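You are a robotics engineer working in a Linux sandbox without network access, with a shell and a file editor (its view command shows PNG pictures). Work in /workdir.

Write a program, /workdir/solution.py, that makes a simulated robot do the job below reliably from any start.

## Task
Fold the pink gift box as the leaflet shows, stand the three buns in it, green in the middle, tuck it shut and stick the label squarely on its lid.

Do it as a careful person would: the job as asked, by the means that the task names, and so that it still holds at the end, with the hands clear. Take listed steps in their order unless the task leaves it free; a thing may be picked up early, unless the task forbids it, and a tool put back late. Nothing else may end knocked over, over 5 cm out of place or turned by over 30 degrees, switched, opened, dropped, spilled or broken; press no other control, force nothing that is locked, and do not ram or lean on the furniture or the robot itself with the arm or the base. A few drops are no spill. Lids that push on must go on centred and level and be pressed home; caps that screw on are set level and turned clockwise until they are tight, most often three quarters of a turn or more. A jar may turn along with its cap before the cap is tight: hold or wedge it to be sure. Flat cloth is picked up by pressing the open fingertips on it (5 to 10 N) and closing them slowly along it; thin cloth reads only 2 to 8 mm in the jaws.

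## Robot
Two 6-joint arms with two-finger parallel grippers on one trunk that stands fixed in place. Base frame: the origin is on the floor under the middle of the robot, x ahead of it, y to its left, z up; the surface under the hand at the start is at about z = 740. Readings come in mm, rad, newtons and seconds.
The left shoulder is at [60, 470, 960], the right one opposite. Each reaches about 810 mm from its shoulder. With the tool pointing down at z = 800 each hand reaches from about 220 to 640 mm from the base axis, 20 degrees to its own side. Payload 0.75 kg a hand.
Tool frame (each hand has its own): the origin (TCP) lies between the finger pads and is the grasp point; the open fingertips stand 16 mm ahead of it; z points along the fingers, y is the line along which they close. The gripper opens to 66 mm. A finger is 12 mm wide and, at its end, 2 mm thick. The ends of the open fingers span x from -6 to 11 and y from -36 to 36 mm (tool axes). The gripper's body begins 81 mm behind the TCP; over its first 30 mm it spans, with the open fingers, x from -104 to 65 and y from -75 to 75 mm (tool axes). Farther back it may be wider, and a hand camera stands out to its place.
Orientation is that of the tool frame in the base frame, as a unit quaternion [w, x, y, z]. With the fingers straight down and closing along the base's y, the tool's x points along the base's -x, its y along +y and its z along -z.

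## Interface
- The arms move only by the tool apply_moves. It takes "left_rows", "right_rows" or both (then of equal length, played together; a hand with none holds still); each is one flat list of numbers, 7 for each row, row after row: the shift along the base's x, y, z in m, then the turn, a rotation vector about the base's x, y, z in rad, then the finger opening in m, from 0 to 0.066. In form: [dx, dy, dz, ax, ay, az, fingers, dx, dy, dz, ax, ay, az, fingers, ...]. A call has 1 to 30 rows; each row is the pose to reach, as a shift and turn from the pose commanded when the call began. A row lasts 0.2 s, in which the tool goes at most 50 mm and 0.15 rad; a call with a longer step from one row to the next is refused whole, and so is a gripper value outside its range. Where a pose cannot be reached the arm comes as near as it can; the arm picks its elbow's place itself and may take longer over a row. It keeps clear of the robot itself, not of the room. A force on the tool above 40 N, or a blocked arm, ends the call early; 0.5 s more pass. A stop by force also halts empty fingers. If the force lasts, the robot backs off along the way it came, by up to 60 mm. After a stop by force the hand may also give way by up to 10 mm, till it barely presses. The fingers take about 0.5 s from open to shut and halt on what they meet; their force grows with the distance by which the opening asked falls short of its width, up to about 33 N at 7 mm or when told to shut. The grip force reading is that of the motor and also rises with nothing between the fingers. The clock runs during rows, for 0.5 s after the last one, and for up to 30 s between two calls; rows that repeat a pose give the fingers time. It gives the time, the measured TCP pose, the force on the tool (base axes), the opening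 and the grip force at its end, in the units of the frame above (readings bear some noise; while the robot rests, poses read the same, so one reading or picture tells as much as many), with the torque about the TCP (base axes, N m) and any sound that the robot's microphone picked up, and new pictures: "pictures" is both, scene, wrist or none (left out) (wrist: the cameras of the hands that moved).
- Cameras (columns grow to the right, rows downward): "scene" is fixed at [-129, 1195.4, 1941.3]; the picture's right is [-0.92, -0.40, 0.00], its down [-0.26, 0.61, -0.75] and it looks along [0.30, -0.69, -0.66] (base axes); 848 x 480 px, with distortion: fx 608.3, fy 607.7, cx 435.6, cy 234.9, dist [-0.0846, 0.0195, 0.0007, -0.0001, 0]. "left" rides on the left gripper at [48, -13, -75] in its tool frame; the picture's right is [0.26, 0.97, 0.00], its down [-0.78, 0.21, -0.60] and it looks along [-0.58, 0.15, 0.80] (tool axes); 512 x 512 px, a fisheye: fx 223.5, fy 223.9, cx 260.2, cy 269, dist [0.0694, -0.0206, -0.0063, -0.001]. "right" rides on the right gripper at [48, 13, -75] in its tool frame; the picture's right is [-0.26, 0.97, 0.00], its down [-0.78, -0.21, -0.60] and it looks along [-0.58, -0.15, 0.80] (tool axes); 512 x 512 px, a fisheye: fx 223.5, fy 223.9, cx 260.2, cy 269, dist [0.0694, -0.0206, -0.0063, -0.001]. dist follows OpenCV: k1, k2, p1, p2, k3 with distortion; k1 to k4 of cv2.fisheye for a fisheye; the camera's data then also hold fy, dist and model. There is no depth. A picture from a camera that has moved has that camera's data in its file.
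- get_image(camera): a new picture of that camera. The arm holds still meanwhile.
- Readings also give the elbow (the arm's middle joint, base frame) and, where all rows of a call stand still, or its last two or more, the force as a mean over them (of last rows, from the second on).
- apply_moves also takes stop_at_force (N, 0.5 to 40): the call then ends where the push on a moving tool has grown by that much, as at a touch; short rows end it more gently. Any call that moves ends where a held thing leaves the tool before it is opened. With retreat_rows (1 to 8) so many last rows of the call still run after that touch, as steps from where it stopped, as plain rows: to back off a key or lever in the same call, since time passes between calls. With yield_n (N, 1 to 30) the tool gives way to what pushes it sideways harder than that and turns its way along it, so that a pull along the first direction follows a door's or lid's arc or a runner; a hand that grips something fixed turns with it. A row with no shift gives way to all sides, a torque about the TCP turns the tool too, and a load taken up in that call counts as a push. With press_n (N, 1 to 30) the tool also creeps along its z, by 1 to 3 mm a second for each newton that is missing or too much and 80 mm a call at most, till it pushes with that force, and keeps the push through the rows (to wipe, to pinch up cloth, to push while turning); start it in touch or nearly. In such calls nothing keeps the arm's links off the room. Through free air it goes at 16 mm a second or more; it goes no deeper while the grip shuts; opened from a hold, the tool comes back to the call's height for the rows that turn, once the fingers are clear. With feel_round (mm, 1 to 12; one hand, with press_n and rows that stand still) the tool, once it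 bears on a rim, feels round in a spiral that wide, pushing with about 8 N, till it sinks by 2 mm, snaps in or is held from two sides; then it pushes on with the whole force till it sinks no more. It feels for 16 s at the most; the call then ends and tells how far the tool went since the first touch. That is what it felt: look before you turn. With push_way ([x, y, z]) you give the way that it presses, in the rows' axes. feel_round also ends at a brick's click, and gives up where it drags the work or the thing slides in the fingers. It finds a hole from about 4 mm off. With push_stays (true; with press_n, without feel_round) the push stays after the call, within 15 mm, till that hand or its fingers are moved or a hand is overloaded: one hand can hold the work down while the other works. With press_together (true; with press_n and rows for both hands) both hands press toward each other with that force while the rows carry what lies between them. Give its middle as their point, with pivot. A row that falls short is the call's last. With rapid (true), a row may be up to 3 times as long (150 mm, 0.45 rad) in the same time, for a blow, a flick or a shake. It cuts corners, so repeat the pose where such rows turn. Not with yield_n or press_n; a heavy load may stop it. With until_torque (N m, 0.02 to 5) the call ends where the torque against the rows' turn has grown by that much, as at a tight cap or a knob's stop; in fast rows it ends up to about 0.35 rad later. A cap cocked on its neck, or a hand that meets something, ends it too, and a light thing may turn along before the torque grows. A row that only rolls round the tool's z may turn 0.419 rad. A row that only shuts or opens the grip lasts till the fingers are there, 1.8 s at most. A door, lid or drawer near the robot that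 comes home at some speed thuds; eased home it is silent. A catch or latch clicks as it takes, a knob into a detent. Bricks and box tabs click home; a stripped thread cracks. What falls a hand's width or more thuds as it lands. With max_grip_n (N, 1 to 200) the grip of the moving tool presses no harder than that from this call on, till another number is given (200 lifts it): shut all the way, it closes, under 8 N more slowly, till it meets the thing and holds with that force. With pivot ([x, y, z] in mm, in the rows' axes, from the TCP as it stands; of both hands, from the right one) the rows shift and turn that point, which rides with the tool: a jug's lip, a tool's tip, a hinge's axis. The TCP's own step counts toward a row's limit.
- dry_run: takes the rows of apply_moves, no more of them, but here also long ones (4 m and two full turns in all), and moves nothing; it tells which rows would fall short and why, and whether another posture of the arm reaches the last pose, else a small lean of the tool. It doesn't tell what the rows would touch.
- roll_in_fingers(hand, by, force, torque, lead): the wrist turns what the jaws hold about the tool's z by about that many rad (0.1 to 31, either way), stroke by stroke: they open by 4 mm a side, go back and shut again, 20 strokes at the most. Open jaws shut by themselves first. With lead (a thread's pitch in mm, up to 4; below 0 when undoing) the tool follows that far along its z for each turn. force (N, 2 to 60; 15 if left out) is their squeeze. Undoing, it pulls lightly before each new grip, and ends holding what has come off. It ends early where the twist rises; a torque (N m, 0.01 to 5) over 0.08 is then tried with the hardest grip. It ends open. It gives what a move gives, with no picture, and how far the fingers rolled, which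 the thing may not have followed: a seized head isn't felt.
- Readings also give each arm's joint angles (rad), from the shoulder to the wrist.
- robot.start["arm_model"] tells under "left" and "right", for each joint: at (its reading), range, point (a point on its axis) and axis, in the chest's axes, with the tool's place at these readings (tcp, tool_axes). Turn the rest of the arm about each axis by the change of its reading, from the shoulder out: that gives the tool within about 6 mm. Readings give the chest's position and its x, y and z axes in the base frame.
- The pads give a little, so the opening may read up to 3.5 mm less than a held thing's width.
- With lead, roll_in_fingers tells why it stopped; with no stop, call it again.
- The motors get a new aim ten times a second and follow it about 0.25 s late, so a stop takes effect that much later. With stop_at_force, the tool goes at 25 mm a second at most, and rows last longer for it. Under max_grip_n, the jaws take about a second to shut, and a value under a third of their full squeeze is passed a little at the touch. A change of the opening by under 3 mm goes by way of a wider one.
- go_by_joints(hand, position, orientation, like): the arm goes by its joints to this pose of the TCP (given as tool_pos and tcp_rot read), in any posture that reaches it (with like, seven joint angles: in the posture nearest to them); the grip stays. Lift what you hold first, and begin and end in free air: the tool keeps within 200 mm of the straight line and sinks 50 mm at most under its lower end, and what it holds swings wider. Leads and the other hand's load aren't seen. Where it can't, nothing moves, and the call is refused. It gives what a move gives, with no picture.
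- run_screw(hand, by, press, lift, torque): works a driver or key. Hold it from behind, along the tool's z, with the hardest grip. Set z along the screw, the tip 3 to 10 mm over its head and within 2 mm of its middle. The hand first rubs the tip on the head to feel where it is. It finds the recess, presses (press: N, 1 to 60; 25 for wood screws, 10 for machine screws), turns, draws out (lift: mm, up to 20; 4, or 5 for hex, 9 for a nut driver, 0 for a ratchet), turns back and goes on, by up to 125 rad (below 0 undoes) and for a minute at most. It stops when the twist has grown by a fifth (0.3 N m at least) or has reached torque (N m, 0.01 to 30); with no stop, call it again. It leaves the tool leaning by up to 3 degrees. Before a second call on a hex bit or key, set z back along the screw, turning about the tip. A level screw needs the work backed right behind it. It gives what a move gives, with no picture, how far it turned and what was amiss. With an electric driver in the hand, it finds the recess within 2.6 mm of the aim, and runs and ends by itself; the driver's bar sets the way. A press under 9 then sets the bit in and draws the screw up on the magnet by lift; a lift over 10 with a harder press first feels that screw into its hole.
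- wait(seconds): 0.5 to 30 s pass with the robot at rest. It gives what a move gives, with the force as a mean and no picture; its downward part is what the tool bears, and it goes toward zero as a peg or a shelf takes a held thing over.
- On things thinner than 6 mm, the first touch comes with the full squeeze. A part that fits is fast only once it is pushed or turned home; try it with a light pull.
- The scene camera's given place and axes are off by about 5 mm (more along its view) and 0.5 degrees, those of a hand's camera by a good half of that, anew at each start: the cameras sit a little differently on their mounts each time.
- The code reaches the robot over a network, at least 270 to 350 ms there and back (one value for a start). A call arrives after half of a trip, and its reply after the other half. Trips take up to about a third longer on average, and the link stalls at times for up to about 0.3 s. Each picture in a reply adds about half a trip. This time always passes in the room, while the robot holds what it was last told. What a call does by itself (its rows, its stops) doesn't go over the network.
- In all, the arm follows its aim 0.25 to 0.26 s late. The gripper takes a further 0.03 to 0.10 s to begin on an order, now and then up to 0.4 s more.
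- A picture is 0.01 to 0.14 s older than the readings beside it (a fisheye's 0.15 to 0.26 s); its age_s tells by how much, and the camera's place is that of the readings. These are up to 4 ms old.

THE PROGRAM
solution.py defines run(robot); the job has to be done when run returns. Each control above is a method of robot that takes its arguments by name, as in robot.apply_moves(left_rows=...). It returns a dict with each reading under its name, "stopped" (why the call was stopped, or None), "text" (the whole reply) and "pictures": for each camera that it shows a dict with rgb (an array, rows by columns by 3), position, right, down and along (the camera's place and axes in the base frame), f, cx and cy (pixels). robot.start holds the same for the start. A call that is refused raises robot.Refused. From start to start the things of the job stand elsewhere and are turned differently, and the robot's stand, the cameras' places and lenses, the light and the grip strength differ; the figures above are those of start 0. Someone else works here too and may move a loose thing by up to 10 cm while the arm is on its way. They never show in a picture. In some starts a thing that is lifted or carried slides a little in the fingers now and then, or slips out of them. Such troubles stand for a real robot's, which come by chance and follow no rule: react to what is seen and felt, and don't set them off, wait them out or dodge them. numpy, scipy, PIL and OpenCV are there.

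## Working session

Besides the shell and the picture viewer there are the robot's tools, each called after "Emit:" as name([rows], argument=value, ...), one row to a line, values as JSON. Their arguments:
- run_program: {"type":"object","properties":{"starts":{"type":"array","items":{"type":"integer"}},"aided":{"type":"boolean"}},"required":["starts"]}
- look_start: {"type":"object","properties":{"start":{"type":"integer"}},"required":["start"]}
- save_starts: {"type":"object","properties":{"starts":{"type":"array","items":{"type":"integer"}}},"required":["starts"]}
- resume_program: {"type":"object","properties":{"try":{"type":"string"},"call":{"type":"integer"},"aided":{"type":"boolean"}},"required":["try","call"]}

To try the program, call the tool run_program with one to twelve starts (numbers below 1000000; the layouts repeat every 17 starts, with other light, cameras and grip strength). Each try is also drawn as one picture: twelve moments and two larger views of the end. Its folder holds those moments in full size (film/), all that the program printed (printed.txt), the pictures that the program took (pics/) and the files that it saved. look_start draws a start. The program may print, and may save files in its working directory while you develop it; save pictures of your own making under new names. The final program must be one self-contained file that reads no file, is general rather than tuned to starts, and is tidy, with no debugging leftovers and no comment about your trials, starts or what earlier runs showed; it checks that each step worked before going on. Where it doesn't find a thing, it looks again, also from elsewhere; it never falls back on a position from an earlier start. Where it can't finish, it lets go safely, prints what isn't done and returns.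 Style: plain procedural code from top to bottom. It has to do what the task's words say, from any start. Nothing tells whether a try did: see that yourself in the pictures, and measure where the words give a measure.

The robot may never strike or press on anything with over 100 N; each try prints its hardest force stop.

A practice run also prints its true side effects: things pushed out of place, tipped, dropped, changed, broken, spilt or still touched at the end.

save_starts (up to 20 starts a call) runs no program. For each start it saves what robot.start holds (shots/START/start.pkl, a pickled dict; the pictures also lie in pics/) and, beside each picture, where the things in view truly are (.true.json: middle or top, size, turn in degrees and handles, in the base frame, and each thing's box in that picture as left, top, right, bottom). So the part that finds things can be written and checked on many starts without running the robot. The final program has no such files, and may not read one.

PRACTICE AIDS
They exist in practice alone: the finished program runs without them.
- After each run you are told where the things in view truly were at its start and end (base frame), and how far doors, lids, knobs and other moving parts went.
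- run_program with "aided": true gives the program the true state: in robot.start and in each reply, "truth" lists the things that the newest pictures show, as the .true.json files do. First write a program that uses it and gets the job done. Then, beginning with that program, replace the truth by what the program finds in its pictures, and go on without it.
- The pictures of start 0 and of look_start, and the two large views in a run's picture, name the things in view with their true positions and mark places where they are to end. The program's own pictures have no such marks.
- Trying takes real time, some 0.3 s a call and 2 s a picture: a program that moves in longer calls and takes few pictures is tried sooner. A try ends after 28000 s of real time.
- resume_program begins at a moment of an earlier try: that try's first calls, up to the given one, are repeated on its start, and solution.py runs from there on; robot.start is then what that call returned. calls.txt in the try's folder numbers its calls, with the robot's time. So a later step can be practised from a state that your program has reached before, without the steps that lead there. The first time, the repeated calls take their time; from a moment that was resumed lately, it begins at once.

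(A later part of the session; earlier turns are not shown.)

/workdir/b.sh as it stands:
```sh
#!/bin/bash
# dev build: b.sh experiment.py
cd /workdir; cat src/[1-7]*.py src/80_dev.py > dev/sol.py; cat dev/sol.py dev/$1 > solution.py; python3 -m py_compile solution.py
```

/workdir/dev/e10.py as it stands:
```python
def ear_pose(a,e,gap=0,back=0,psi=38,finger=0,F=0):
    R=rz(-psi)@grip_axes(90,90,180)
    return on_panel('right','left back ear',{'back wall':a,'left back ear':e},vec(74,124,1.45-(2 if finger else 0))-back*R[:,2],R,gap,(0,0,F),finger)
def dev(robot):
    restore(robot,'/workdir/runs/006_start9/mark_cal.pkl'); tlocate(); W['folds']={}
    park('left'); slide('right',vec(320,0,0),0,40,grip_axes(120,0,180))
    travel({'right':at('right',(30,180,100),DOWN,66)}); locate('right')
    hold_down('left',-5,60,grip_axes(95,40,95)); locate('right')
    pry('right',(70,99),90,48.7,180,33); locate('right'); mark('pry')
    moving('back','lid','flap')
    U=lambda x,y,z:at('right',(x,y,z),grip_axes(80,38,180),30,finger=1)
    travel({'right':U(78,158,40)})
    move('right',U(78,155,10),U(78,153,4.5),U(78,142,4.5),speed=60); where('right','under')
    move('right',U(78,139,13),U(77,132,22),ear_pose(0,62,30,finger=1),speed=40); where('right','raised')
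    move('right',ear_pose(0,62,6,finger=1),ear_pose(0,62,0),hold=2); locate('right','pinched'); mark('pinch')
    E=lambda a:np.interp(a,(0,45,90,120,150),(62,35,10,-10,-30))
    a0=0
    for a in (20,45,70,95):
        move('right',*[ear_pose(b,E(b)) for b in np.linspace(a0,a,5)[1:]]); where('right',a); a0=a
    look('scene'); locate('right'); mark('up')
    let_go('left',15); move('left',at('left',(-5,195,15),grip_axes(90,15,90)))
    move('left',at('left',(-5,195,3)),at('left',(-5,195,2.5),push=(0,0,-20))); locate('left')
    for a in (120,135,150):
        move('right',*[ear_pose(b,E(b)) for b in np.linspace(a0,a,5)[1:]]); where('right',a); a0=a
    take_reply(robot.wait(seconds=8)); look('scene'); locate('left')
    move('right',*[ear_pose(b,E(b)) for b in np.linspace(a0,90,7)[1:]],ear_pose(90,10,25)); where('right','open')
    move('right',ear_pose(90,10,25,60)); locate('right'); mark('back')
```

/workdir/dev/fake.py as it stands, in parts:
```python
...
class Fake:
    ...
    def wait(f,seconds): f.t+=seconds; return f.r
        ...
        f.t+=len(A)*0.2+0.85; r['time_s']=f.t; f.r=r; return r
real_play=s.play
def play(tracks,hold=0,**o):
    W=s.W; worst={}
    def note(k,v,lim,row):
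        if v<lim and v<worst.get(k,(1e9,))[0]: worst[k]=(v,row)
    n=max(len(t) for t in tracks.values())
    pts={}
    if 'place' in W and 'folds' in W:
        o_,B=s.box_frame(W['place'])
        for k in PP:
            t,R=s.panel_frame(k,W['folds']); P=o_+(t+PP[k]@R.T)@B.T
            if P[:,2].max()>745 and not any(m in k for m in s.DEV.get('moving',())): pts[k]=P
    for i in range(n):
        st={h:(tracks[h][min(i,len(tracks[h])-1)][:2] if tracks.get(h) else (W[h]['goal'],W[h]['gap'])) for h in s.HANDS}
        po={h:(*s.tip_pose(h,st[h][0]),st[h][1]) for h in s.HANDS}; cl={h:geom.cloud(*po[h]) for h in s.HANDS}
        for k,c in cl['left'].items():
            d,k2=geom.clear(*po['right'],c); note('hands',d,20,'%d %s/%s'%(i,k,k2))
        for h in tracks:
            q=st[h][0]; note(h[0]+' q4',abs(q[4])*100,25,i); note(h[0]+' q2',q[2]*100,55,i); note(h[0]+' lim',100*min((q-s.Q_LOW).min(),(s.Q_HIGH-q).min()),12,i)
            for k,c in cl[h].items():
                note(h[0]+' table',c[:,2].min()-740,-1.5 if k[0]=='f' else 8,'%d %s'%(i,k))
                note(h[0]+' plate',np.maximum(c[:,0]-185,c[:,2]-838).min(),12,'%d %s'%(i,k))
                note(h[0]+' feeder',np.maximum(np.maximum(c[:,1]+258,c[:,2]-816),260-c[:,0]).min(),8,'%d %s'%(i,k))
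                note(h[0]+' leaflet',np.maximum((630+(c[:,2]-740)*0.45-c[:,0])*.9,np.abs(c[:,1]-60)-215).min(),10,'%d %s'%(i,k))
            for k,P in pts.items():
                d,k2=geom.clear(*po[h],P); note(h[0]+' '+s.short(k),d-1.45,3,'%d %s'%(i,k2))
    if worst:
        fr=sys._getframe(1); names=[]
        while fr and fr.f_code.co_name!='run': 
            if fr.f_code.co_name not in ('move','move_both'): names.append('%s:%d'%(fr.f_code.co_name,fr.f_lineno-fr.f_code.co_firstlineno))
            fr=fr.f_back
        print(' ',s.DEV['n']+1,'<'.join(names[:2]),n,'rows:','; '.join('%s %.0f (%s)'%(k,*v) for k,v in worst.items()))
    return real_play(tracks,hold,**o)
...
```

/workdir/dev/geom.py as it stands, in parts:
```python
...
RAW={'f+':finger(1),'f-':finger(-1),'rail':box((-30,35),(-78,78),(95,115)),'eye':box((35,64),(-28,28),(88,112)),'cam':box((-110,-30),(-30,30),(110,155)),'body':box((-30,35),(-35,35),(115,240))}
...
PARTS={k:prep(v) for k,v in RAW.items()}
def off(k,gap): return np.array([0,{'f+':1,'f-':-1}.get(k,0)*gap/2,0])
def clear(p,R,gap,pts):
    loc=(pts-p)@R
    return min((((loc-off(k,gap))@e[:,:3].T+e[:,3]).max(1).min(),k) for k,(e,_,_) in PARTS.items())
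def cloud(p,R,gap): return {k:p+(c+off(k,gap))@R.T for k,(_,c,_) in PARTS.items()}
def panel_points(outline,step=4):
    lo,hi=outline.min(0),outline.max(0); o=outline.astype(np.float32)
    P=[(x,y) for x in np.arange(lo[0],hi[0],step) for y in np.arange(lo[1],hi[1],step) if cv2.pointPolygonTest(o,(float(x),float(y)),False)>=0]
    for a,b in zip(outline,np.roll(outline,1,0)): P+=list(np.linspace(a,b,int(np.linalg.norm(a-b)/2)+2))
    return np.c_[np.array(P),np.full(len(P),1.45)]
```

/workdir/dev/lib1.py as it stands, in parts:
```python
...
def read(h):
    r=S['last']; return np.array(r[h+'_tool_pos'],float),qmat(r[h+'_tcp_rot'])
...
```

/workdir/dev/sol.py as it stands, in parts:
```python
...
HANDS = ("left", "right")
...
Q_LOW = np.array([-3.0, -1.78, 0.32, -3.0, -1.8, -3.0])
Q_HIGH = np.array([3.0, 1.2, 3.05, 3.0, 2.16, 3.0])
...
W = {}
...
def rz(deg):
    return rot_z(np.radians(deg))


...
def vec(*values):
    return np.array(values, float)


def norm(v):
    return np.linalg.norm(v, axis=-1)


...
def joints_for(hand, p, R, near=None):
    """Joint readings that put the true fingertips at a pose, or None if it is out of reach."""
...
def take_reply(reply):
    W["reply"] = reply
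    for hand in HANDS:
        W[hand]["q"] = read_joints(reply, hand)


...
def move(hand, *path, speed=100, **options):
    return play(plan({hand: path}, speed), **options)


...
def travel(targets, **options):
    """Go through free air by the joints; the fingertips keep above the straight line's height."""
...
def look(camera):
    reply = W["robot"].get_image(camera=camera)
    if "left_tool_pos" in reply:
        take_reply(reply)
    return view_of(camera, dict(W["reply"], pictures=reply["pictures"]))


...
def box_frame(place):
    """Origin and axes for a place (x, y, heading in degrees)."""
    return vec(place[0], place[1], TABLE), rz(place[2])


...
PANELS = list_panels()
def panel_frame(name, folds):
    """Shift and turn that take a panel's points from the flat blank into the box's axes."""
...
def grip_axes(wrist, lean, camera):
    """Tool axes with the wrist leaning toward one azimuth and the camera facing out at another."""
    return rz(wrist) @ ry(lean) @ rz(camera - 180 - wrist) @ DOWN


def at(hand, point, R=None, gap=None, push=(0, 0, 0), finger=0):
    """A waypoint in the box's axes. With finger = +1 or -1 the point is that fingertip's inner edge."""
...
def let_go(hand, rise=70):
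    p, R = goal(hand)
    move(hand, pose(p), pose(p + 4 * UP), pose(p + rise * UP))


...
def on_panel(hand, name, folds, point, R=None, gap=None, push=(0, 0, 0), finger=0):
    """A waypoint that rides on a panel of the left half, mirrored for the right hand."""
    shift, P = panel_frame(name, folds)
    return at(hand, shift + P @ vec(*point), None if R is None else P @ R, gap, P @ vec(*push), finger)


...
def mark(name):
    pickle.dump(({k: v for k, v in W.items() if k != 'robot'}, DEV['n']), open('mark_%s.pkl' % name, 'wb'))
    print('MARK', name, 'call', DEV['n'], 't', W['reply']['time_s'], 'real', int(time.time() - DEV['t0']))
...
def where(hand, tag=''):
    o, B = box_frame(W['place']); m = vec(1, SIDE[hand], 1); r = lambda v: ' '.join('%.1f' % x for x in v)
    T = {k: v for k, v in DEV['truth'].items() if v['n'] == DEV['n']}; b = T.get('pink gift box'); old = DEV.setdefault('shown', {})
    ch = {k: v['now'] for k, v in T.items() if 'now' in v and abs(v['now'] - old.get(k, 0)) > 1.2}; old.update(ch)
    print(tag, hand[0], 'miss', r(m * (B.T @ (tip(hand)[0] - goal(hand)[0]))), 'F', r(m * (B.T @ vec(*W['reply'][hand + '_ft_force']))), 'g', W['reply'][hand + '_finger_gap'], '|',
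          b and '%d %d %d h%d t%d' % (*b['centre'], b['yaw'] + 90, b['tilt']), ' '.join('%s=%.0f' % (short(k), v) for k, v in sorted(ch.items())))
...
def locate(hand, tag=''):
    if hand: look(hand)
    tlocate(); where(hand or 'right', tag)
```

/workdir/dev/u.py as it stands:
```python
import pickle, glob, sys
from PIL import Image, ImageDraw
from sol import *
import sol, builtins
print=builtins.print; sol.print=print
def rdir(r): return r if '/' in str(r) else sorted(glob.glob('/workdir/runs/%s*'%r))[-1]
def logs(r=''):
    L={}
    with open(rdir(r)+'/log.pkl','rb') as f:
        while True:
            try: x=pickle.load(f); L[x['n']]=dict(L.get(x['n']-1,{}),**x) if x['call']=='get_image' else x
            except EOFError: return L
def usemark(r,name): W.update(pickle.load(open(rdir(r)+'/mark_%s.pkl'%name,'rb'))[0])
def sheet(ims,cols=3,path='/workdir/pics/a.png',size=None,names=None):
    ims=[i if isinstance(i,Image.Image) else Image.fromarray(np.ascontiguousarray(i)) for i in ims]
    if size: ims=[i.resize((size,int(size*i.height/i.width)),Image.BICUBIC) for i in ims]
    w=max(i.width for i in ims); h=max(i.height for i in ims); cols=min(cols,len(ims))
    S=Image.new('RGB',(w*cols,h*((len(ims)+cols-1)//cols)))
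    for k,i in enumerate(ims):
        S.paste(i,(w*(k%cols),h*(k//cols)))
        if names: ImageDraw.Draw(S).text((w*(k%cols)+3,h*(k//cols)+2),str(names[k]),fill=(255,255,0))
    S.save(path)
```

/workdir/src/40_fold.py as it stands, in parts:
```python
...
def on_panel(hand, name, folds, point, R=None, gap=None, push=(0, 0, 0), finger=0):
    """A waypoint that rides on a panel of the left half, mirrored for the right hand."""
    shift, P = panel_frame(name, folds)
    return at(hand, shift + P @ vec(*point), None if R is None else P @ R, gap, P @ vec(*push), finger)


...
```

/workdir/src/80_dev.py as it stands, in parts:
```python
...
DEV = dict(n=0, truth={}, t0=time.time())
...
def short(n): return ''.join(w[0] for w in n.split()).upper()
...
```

```bash
cd /workdir/dev && cat > /tmp/t.py <<'EOF'
import sys; sys.path.insert(0,'/workdir/dev')
from u import *
np.set_printoptions(precision=2)
usemark('006','cal'); W['place']=vec(320,0,0); W['right']['cal']*=0
sol.Q_LOW[:]=-9; sol.Q_HIGH[:]=9
for psi in (25,32,38):
  for a,e in ((0,62),(45,35),(90,-10),(110,-28),(130,-30),(150,-30),(150,-40)):
    R=rz(-psi)@grip_axes(90,90,180)
    P=on_panel('right','left back ear',{'back wall':a,'left back ear':e},vec(74,124,1.45),R,0)
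    print(psi,a,e,joints_for('right',P['p'],P['R']))
EOF
python3 /tmp/t.py
```

```text
25 0 62 [0.56 0.85 1.36 0.68 1.19 0.1 ]
25 45 35 [ 0.56  0.59  2.05  1.7   0.64 -1.56]
25 90 -10 [ 0.42  0.79  1.91  1.59  1.08 -2.65]
25 110 -28 [ 0.45  0.75  1.83  1.34  1.02 -2.84]
25 130 -30 [0.51 0.64 2.01 1.56 0.8  3.  ]
25 150 -30 [0.6  0.59 2.19 2.07 0.71 2.31]
25 150 -40 [0.63 0.54 2.11 1.72 0.55 2.61]
32 0 62 [0.55 0.94 1.22 0.68 1.36 0.12]
32 45 35 [ 0.55  0.6   1.96  1.39  0.67 -1.26]
32 90 -10 [ 0.45  0.73  1.92  1.51  0.96 -2.55]
32 110 -28 [ 0.49  0.68  1.87  1.31  0.89 -2.78]
32 130 -30 [0.57 0.58 2.07 1.63 0.66 2.98]
32 150 -30 [0.67 0.56 2.24 2.33 0.62 2.14]
32 150 -40 [0.69 0.51 2.16 1.98 0.43 2.42]
38 0 62 [0.54 1.03 1.07 0.69 1.51 0.15]
38 45 35 [ 0.55  0.62  1.87  1.16  0.73 -1.05]
38 90 -10 [ 0.48  0.68  1.92  1.42  0.86 -2.44]
38 110 -28 [ 0.53  0.63  1.9   1.27  0.78 -2.71]
38 130 -30 [0.62 0.54 2.1  1.7  0.53 2.96]
38 150 -30 [0.74 0.54 2.27 2.6  0.57 1.96]
38 150 -40 [0.76 0.49 2.2  2.31 0.34 2.15]
```

```bash
cd /workdir && python3 - <<'EOF'
s=open('dev/e10.py').read()
s=s[:s.index("    E=lambda a")]
s=s.replace("grip_axes(80,38,180)","grip_axes(60,33,170)")
s+='''    E=lambda a:np.interp(a,(0,45,90,110),(62,38,0,-30))
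    a0=0
    for a in (20,45,70,90,110):
        move('right',*[ear_pose(b,E(b)) for b in np.linspace(a0,a,5)[1:]]); where('right',a); a0=a
    move('right',ear_pose(90,-20),ear_pose(75,0),ear_pose(75,0,25)); where('right','open')
    move('right',ear_pose(75,0,25,50)); locate('right'); mark('up')
    let_go('left',15); move('left',at('left',(-5,185,15),grip_axes(90,20,90)))
    move('left',at('left',(-5,185,3)),at('left',(-5,185,2.5),push=(0,0,-22))); locate('left')
    def P(a,y=90,off=2): return dict(on_panel('right','back wall',{'back wall':a},(98,y,-off),None,0),R=at('right',(0,0,0),grip_axes(np.interp(a,(60,150),(70,60)),np.interp(a,(60,100,150),(56,45,30)),np.interp(a,(60,150),(110,130))))['R'])
    travel({'right':P(40,175)}); move('right',P(40),P(55)); where('right','behind'); a0=55
    for a in (90,120,150):
        move('right',*[P(b) for b in np.linspace(a0,a,5)[1:]]); where('right',a); a0=a
    take_reply(robot.wait(seconds=8)); look('scene'); locate('left')
    move('right',*[P(b) for b in np.linspace(a0,70,7)[1:]]); where('right','released')
    move('right',P(70,190)); locate('right'); mark('back')
'''
open('dev/e10.py','w').write(s)
EOF
./b.sh e10.py && python3 dev/fake.py | tail -20
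```

```text
  21 pry:18<dev:5 16 rows: r lim 10 (15)
  22 pry:23<dev:5 5 rows: r lim 11 (0)
  24 travel:30<dev:8 13 rows: r feeder 7 (12 rail)
  25 dev:9 5 rows: r feeder -7 (3 rail)
  26 dev:10 9 rows: r feeder 3 (0 rail)
  30 dev:15 8 rows: r feeder 4 (7 rail)
  31 dev:15 8 rows: r feeder 3 (2 rail)
  32 dev:15 8 rows: r feeder 4 (3 body)
  33 dev:15 8 rows: r feeder 3 (7 rail)
  34 dev:16 10 rows: r feeder 2 (8 body)
  35 dev:17 3 rows: r feeder -19 (2 eye)
  41 travel:30<dev:21 3 rows: r feeder -41 (2 eye)
  42 dev:21 6 rows: r feeder -27 (0 eye)
  50 dev:26 5 rows: r feeder -35 (4 rail)
fake ok 51 calls 83 s [320.   0.   0.]
```

Emit:
resume_program(try="006_start9", call=8, aided=true)

```text
start 9: the program ran to its end; ended at 130 s after 43 calls; force stops 0; side effects: gift box left inner is still touched; picture: runs/015_start9/film.png
truly, at the start (base frame, mm): pink gift box middle [351.0, 5.0, 741.0], turned -90.0 degrees; purple cased bun middle [291.0, 362.0, 759.0], turned -103.0 degrees; green cased bun middle [383.0, 335.0, 759.0], turned -61.0 degrees; purple cased bun middle [547.0, 235.0, 759.0], turned 18.0 degrees; order label middle [438.0, -392.0, 815.0], turned -74.0 degrees; pink gift box right outer wall middle [351.0, -127.0, 741.0], turned to -0.0 degrees (shut 90.0, open 0.0); pink gift box right front ear middle [272.0, -117.0, 741.0], turned to -0.0 degrees (shut 90.0, open 0.0); pink gift box right wall top middle [351.0, -160.0, 741.0], turned to -0.0 degrees (shut 90.0, open 0.0); pink gift box right back ear middle [430.0, -117.0, 741.0], turned to 0.0 degrees (shut 90.0, open 0.0); pink gift box front wall middle [271.0, 5.0, 741.0], turned to 0.0 degrees (shut 90.0, open 0.0); pink gift box right inner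 wall middle [351.0, -191.0, 741.0], turned to -0.0 degrees (shut 90.0, open 0.0); pink gift box back wall middle [432.0, 5.0, 741.0], turned to -0.0 degrees (shut 90.0, open 0.0); pink gift box right lid wing middle [511.0, -108.0, 741.0], turned to 0.0 degrees (shut 90.0, open 0.0); pink gift box lid middle [510.0, 5.0, 741.0], turned to -0.0 degrees (shut 90.0, open 0.0); pink gift box left inner wall middle [351.0, 202.0, 741.0], turned to -0.0 degrees (shut 90.0, open 0.0); pink gift box left outer wall middle [351.0, 138.0, 741.0], turned to -0.0 degrees (shut 90.0, open 0.0)
truly, at the end (base frame, mm): pink gift box middle [334.0, -5.0, 742.0], turned -91.0 degrees; purple cased bun middle [291.0, 362.0, 759.0], turned -103.0 degrees; green cased bun middle [383.0, 335.0, 759.0], turned -61.0 degrees; purple cased bun middle [547.0, 235.0, 759.0], turned 18.0 degrees; order label middle [438.0, -392.0, 815.0], turned -74.0 degrees; pink gift box left inner wall middle [336.0, 191.0, 741.0], turned to 1.1 degrees (shut 90.0, open 0.0); pink gift box left wall top middle [336.0, 160.0, 741.0], turned to -1.0 degrees (shut 90.0, open 0.0); pink gift box left outer wall middle [336.0, 128.0, 742.0], turned to -0.0 degrees (shut 90.0, open 0.0); pink gift box right back ear middle [397.0, -116.0, 773.0], turned to 60.6 degrees (shut 90.0, open 0.0); pink gift box right inner wall middle [332.0, -201.0, 743.0], turned to 0.4 degrees (shut 90.0, open 0.0); pink gift box right wall top middle [333.0, -170.0, 742.0], turned to 0.4 degrees (shut 90.0, open 0.0); pink gift box left front ear middle [256.0, 118.0, 742.0], turned to 1.4 degrees (shut 90.0, open 0.0); pink gift box left back ear middle [410.0, 117.0, 756.0], turned to -1.4 degrees (shut 90.0, open 0.0);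 pink gift box right lid wing middle [476.0, -119.0, 800.0], turned to -1.3 degrees (shut 90.0, open 0.0); pink gift box right outer wall middle [333.0, -137.0, 742.0], turned to 0.7 degrees (shut 90.0, open 0.0); pink gift box left lid wing middle [481.0, 106.0, 796.0], turned to -15.0 degrees (shut 90.0, open 0.0)
truly, parts that move: pink gift box right outer wall turns from 90 (shut) to 0 (open) degrees: -0 at the start, -0.7 to 0.8 on the way, 0.7 at the end; pink gift box right front ear turns from 90 (shut) to 0 (open) degrees: -0 at the start, -0 to -0 on the way, 0 at the end; pink gift box right wall top turns from 90 (shut) to 0 (open) degrees: -0 at the start, -0.1 to 0.4 on the way, 0.4 at the end; pink gift box right back ear turns from 90 (shut) to 0 (open) degrees: 0 at the start, -19.9 to 117.2 on the way, 60.6 at the end; pink gift box front wall turns from 90 (shut) to 0 (open) degrees: 0 at the start, 0 to 0.1 on the way, 0.1 at the end; pink gift box right inner wall turns from 90 (shut) to 0 (open) degrees: -0 at the start, -0 to 0.4 on the way, 0.4 at the end; pink gift box back wall turns from 90 (shut) to 0 (open) degrees: -0 at the start, -0 to 92.6 on the way, 26.5 at the end; pink gift box right lid wing turns from 90 (shut) to 0 (open) degrees: 0 at the start, -12.3 to 0.1 on the way, -1.3 at the end
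```

```bash
cd /workdir && cat $(ls -d runs/* | tail -1)/log.txt | cut -c1-200
```

```text
[14]  r miss 2.5 -0.6 0.3 F 3.2 -4.5 -0.7 g 66.0 | 335 -3 741 h0 t0 
[17]  r miss 1.8 -0.0 -0.1 F 1.4 -0.2 0.8 g 66.0 | 337 -6 741 h0 t0 
[21] pried r miss -1.3 -2.1 -0.3 F -9.2 9.5 21.6 g 47.4 | 337 -6 741 h0 t0 RBE=38
[23]  r miss 1.7 -0.4 -0.7 F 4.6 -7.0 -1.8 g 61.2 | 337 -6 741 h0 t0 RBE=14
[23] MARK pry call 23 t 72.0 real 33
[25] under r miss -1.7 0.9 -0.2 F -4.5 3.7 2.3 g 30.2 | 338 -6 741 h0 t0 
[26] raised r miss 2.4 4.4 -0.6 F -7.5 5.2 1.4 g 30.2 | 338 -6 741 h0 t0 RBE=56
[28] pinched r miss 3.5 1.0 1.3 F 8.6 -3.9 -0.8 g 1.8 | 338 -5 741 h1 t0 RBE=62
[28] MARK pinch call 28 t 82.2 real 44
[29] 20 r miss 2.2 2.4 1.3 F 5.5 -0.4 0.3 g 1.9 | 338 -5 741 h1 t0 BW=19 RBE=51
[30] 45 r miss 2.1 2.8 1.5 F 3.2 3.1 2.6 g 1.9 | 338 -5 741 h1 t0 BW=43 RBE=38
[31] 70 r miss 2.7 2.8 1.3 F -0.6 2.7 5.8 g 2.2 | 338 -5 741 h1 t0 BW=66 RBE=16
[32] 90 r miss 2.8 2.8 1.4 F -1.6 2.4 5.8 g 2.5 | 338 -5 741 h1 t0 BW=85 RBE=1
[33] 110 r miss 4.3 5.8 -1.6 F 2.1 1.1 -3.6 g 6.0 | 338 -5 741 h0 t0 BW=93 RBE=-20
[34] open r miss 1.0 -0.0 0.1 F 3.8 -1.2 -3.4 g 25.0 | 337 -5 741 h0 t0 BW=49 RBE=12
[36]  r miss 0.7 -1.3 -0.5 F 2.6 -2.2 -3.1 g 25.0 | 337 -5 741 h0 t0 BW=44 RBE=4
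[36] MARK up call 36 t 99.0 real 64
[40]  l miss -0.8 0.0 1.7 F -3.4 4.3 33.9 g 66.0 | 337 -5 742 h0 t0 LLW=-15
[42] behind r miss 5.5 4.9 0.0 F 5.9 -0.3 -2.6 g 0.0 | 338 -5 751 h0 t5 BW=48 LFE=4 LOW=4 RBE=20 RLW=-2
[43] 90 r miss 13.5 8.1 1.7 F 8.2 0.7 -2.5 g 0.0 | 338 -4 753 h0 t6 BW=65 LBE=-3 RBE=35 RLW=-8
[44] 120 r miss 23.7 14.4 3.5 F 10.1 1.5 0.3 g 0.0 | 334 -5 751 h-1 t5 BW=72 RBE=37 RLW=-12
[45] 150 r miss 23.0 15.0 5.9 F 3.0 8.5 6.0 g 0.0 | 333 -5 752 h-1 t5 BW=64 RBE=87 RLW=-2
[48]  l miss -1.4 0.6 1.8 F -0.2 0.7 29.5 g 66.0 | 334 -4 751 h-1 t5 RBE=84
[49] released r miss -1.4 0.2 -0.8 F -3.9 2.8 2.0 g 0.0 | 334 -5 742 h-1 t0 BW=26 LBE=-1 LFE=1 LOW=-0 RBE=117
[51]  r miss 1.3 -0.2 -1.1 F 3.1 -0.7 -2.4 g 0.0 | 334 -5 742 h-1 t0 RBE=61
[51] MARK back call 51 t 129.4 real 94
[51] real 94
```

View /workdir/runs/015_start9/film.png

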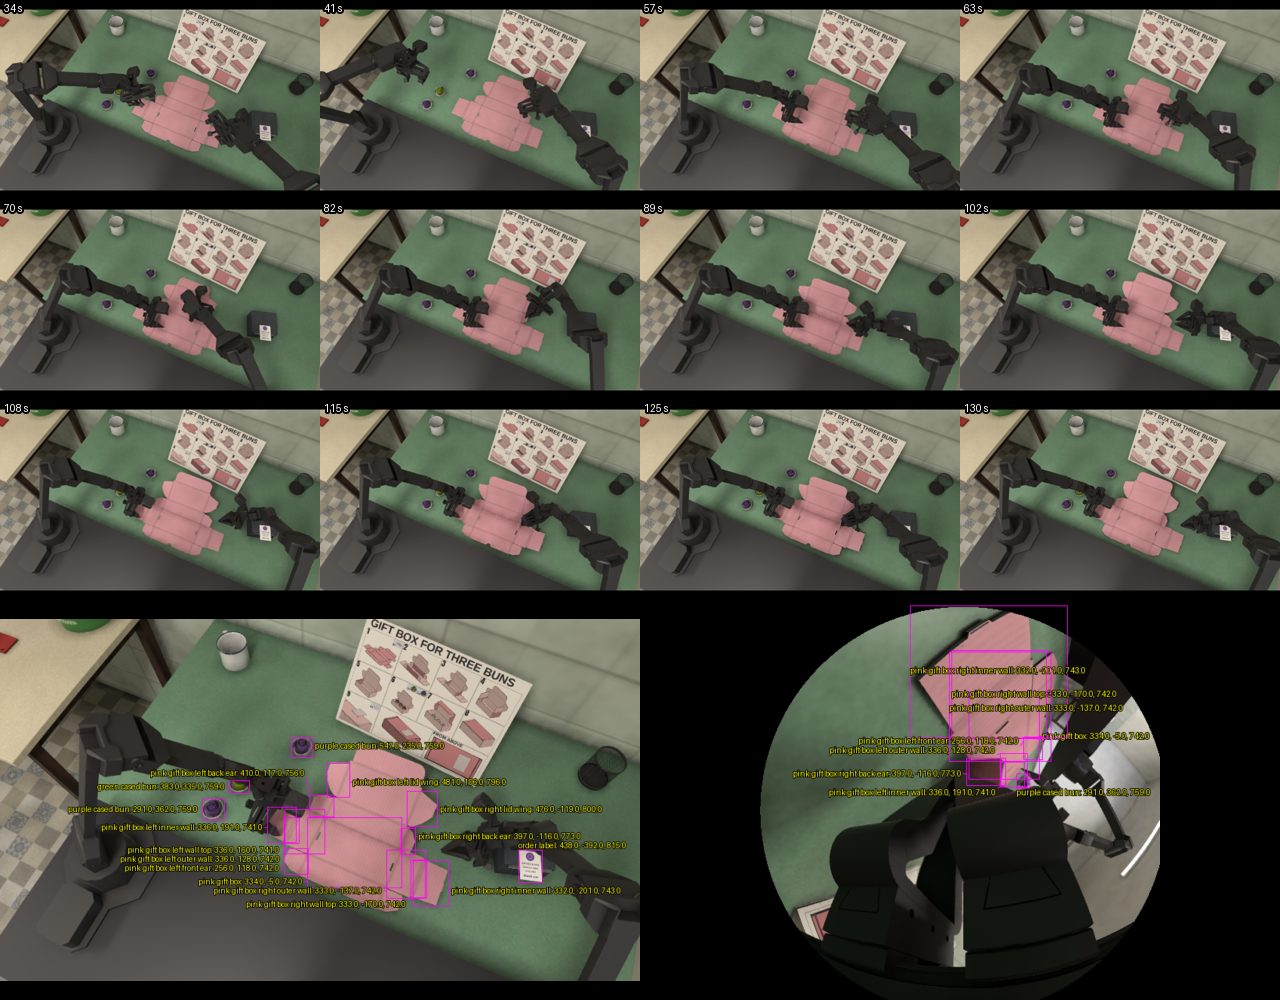

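```bash
cd /workdir
python3 - <<'EOF'
s=open('dev/fake.py').read()
s=s.replace("""    pts={}
    if 'place' in W and 'folds' in W:
        o_,B=s.box_frame(W['place'])
        for k in PP:
            t,R=s.panel_frame(k,W['folds']); P=o_+(t+PP[k]@R.T)@B.T
            if P[:,2].max()>745 and not any(m in k for m in s.DEV.get('moving',())): pts[k]=P
    for i in range(n):
""","""    for i in range(n):
        pts={}
        if 'place' in W and 'folds' in W:
            o_,B=s.box_frame(W['place']); folds=dict(W['folds'])
            for h in tracks:
                if tracks[h]: folds.update(ROWF.get(id(tracks[h][min(i,len(tracks[h])-1)][0]),{}))
            for k in PP:
                t,R=s.panel_frame(k,folds); P=o_+(t+PP[k]@R.T)@B.T
                if P[:,2].max()>745 and not any(m in k for m in s.DEV.get('moving',())): pts[k]=P
""")
s=s.replace("real_play=s.play\n","""real_play=s.play; real_plan=s.plan; ROWF={}
def plan(paths,speed):
    T=real_plan(paths,speed); ROWF.clear()
    for h,path in paths.items():
        k0=0; f0=s.DEV.get('lastf',{}).get(h,{})
        for k,pt in enumerate(path):
            k1=len(real_plan({g:p[:k+1] for g,p in paths.items()},speed)[h]); f=pt.get('folds',{})
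            for i in range(k0,k1): ROWF[id(T[h][i][0])]={a:v+(f0.get(a,v)-v)*(1-(i+1-k0)/(k1-k0)) for a,v in f.items()}
            k0=k1; f0=f
        s.DEV.setdefault('lastf',{})[h]=f0
    return T
s.plan=plan
""")
s=s.replace("note(h[0]+' '+s.short(k),d-1.45,3,","note(h[0]+' '+s.short(k),d-1.45,-2.6 if k2[0]=='f' and any(k.endswith(m) for m in s.DEV.get('lastf',{}).get(h,{})) else 3,")
open('dev/fake.py','w').write(s)
s=open('src/40_fold.py').read()
s=s.replace("""    return at(hand, shift + P @ vec(*point), None if R is None else P @ R, gap, P @ vec(*push), finger)
""","""    return with_folds(hand, folds, at(hand, shift + P @ vec(*point), None if R is None else P @ R, gap, P @ vec(*push), finger))  # DEV
    return at(hand, shift + P @ vec(*point), None if R is None else P @ R, gap, P @ vec(*push), finger)
""")
open('src/40_fold.py','w').write(s)
open('src/80_dev.py','a').write('''def with_folds(hand, folds, point): return dict(point, folds={k.replace('left', hand): v for k, v in folds.items()})
''')
EOF
cat > dev/search.py <<'EOF'
"""Search hand orientations (left-hand figures, mirrored for the right) along a list of (tip point, folds)."""
from u import *
import geom
PP={k:geom.panel_points(v[3],8)[::2] for k,v in PANELS.items()}
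for h in HANDS: W[h]=dict(cal=np.zeros(18))
def box_points(folds,skip=()):
    out=[]
    for k in PP:
        t,R=panel_frame(k,folds); P=t+PP[k]@R.T
        if k not in skip: out.append(P[P[:,2]>4])
    return np.concatenate(out+[np.array([[0,0,-999.]])])
V={k:v for k,v in geom.RAW.items()}
def score(hands,point,R,gap,finger,pts,others=()):
    best=[]; qs=[]
    for hand in hands:
        P=at(hand,point,R,gap,finger=finger); q=joints_for(hand,P['p'],P['R'])
        if q is None: return -9,'reach',None
        qs.append(q)
        best+=[(abs(q[4])-0.2,'q4'),(q[2]-0.45,'q2'),(min((q-Q_LOW).min(),(Q_HIGH-q).min()),'lim')]
        c=np.concatenate([P['p']+(v+geom.off(k,gap))@P['R'].T for k,v in V.items()]); far=norm(c-P['p'])>45
        best+=[((c[far,2].min()-743)/100,'table'),(np.maximum(c[:,0]-190,c[:,2]-840).min()/100,'plate'),(np.maximum((630+(c[:,2]-740)*0.45-c[:,0])*.9,np.abs(c[:,1]-60)-215).min()/100,'leaf')]
        if hand=='right':
            c=np.concatenate(list(geom.cloud(P['p'],P['R'],gap).values())); best+=[(np.maximum(c[:,1]+258,c[:,2]-816).min()/100,'feeder')]
    p=vec(*point)-finger*gap/2*R[:,1]; loc=(pts-p)@R; dist=norm(pts-point); loc=loc[dist>12]; dist=np.minimum(dist[dist>12],100)
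    for k,(e,_,_) in geom.PARTS.items(): best.append(((((loc-geom.off(k,gap))@e[:,:3].T+e[:,3]).max(1)/dist).min(),k))
    return (*min(best),qs[0])
def search(hands,steps,gap=0,finger=0,cap=0.16,azs=range(-180,180,15),leans=(0,10,20,30,40,50,60,70),cams=range(-180,180,30),skip=(),turn_cost=0.03):
    G=[(a,l,c) for l in leans for a in (azs if l else (90,)) for c in cams]; Rs=[grip_axes(*g) for g in G]; S=[]
    for point,folds in steps:
        pts=box_points(folds,skip); S.append([score(hands,vec(*point),R,gap,finger,pts) for R in Rs])
    A=np.array([[x[0] for x in s] for s in S]); fixed=A.min(0)
    print(' fixed:',[(G[i],round(fixed[i],2)) for i in np.argsort(-fixed)[:4]])
    ids=[np.argsort(-a)[:max(60,int((a>cap).sum()))] for a in A]; ids=[i[a[i]>-9] for i,a in zip(ids,A)]
    Q=[np.array([S[k][i][2] for i in ids[k]]) for k in range(len(S))]; cost=np.maximum(cap-A[0][ids[0]],0); back=[]
    for k in range(1,len(S)):
        T=cost[:,None]+turn_cost*((Q[k-1][:,None]-Q[k][None])**2).sum(2)*4; back.append(T.argmin(0)); cost=T.min(0)+np.maximum(cap-A[k][ids[k]],0)
    j=cost.argmin(); path=[j]
    for b in back[::-1]: path.append(b[path[-1]])
    for k,j in enumerate(path[::-1]): i=ids[k][j]; print('  ',np.round(steps[k][0]),G[i],'%.2f'%A[k][i],S[k][i][1],'(best %.2f)'%A[k].max(),np.round(S[k][i][2][3:],1))
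def on(name,folds,point):
    t,R=panel_frame(name,folds); return t+R@vec(*point),folds
EOF
cat > /tmp/t.py <<'EOF'
import sys; sys.path.insert(0,'/workdir/dev')
from search import *
W['place']=vec(335,0,0)
print('back wall'); search(['left'],[on('back wall',{'back wall':a,'left back ear':5},(100,88,-3)) for a in (45,60,90,120,155)])
W['place']=vec(365,0,0)
print('front wall'); search(['left'],[on('front wall',{'back wall':88,'front wall':a},(-100,70,-3)) for a in (45,60,90,120,155)])
W['place']=vec(345,0,0)
up={'back wall':88,'front wall':88}
print('back ear'); search(HANDS,[on('left back ear',dict(up,**{'left back ear':a}),(84,138,-3)) for a in (0,40,80,120,155)])
print('front ear'); search(HANDS,[on('left front ear',dict(up,**{'left back ear':85,'left front ear':a}),(-84,138,-3)) for a in (0,40,80,120,155)])
EOF
./b.sh e10.py; time python3 /tmp/t.py
```

```text
back wall
 fixed: [((120, 30, -90), np.float64(-0.19)), ((150, 50, -90), np.float64(-0.19)), ((150, 50, 90), np.float64(-0.19)), ((-165, 20, 150), np.float64(-0.19))]
   [89. 88. 33.] (-165, 50, 60) 0.16 f+ (best 0.34) [-1.1  1.  -0.2]
   [80. 88. 41.] (-165, 50, 60) 0.22 f+ (best 0.28) [-1.1  1.  -0.2]
   [56. 88. 50.] (-165, 60, 60) 0.07 f+ (best 0.21) [-1.3  1.1 -0. ]
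   [31. 88. 46.] (-15, 20, 150) 0.20 eye (best 0.38) [0.2 1.5 0.3]
   [ 9. 88. 26.] (-30, 20, 150) 0.28 lim (best 0.51) [0.1 1.5 0.3]
front wall
 fixed: [((-135, 10, 0), np.float64(0.02)), ((-120, 10, 0), np.float64(0.0)), ((-75, 10, 0), np.float64(-0.01)), ((-105, 10, 0), np.float64(-0.02))]
   [-89.  70.  33.] (-15, 20, -120) 0.18 f+ (best 0.21) [0.2 1.3 1.9]
   [-80.  70.  41.] (-15, 20, -120) 0.06 f+ (best 0.07) [0.2 1.3 1.9]
   [-56.  70.  50.] (-135, 20, -150) 0.14 f+ (best 0.21) [-0.4  1.2  1.8]
   [-31.  70.  46.] (-135, 30, -150) 0.17 cam (best 0.35) [-0.5  1.3  1.9]
   [-9. 70. 26.] (-135, 40, -150) 0.16 cam (best 0.37) [-0.6  1.4  1.9]
back ear
 fixed: [((120, 50, 120), np.float64(-0.09)), ((105, 50, 90), np.float64(-0.12)), ((150, 60, 120), np.float64(-0.13)), ((105, 50, 60), np.float64(-0.13))]
   [ 57. 138.  34.] (60, 40, 90) 0.08 feeder (best 0.18) [ 0.8  1.  -1.6]
   [ 32. 132.  35.] (75, 40, 90) 0.08 feeder (best 0.14) [ 1.1  0.8 -1.9]
   [ 16. 111.  35.] (90, 50, 120) 0.13 feeder (best 0.18) [ 1.7  0.7 -1.9]
   [18. 85. 35.] (105, 50, 150) 0.13 cam (best 0.16) [ 2.1  0.5 -1.8]
   [33. 67. 35.] (105, 60, -180) 0.07 table (best 0.18) [ 2.3  0.7 -1.5]
front ear
 fixed: [((60, 50, 60), np.float64(-0.1)), ((75, 60, 90), np.float64(-0.1)), ((75, 50, 90), np.float64(-0.12)), ((75, 50, 120), np.float64(-0.13))]
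   [-57. 138.  34.] (105, 40, 90) -0.04 f+ (best 0.00) [ 2.2  0.4 -2.9]
   [-32. 132.  35.] (105, 40, 90) 0.08 feeder (best 0.11) [ 2.   0.4 -2.8]
   [-16. 111.  35.] (105, 50, 120) 0.13 feeder (best 0.17) [ 2.3  0.6 -2.5]
   [-18.  85.  35.] (105, 50, 120) 0.17 f- (best 0.17) [ 2.3  0.5 -2.5]
   [-33.  67.  35.] (90, 60, 90) 0.03 f- (best 0.06) [ 2.1  0.8 -2.8]
real	0m27.937s
user	0m27.947s
sys	0m0.096s
```

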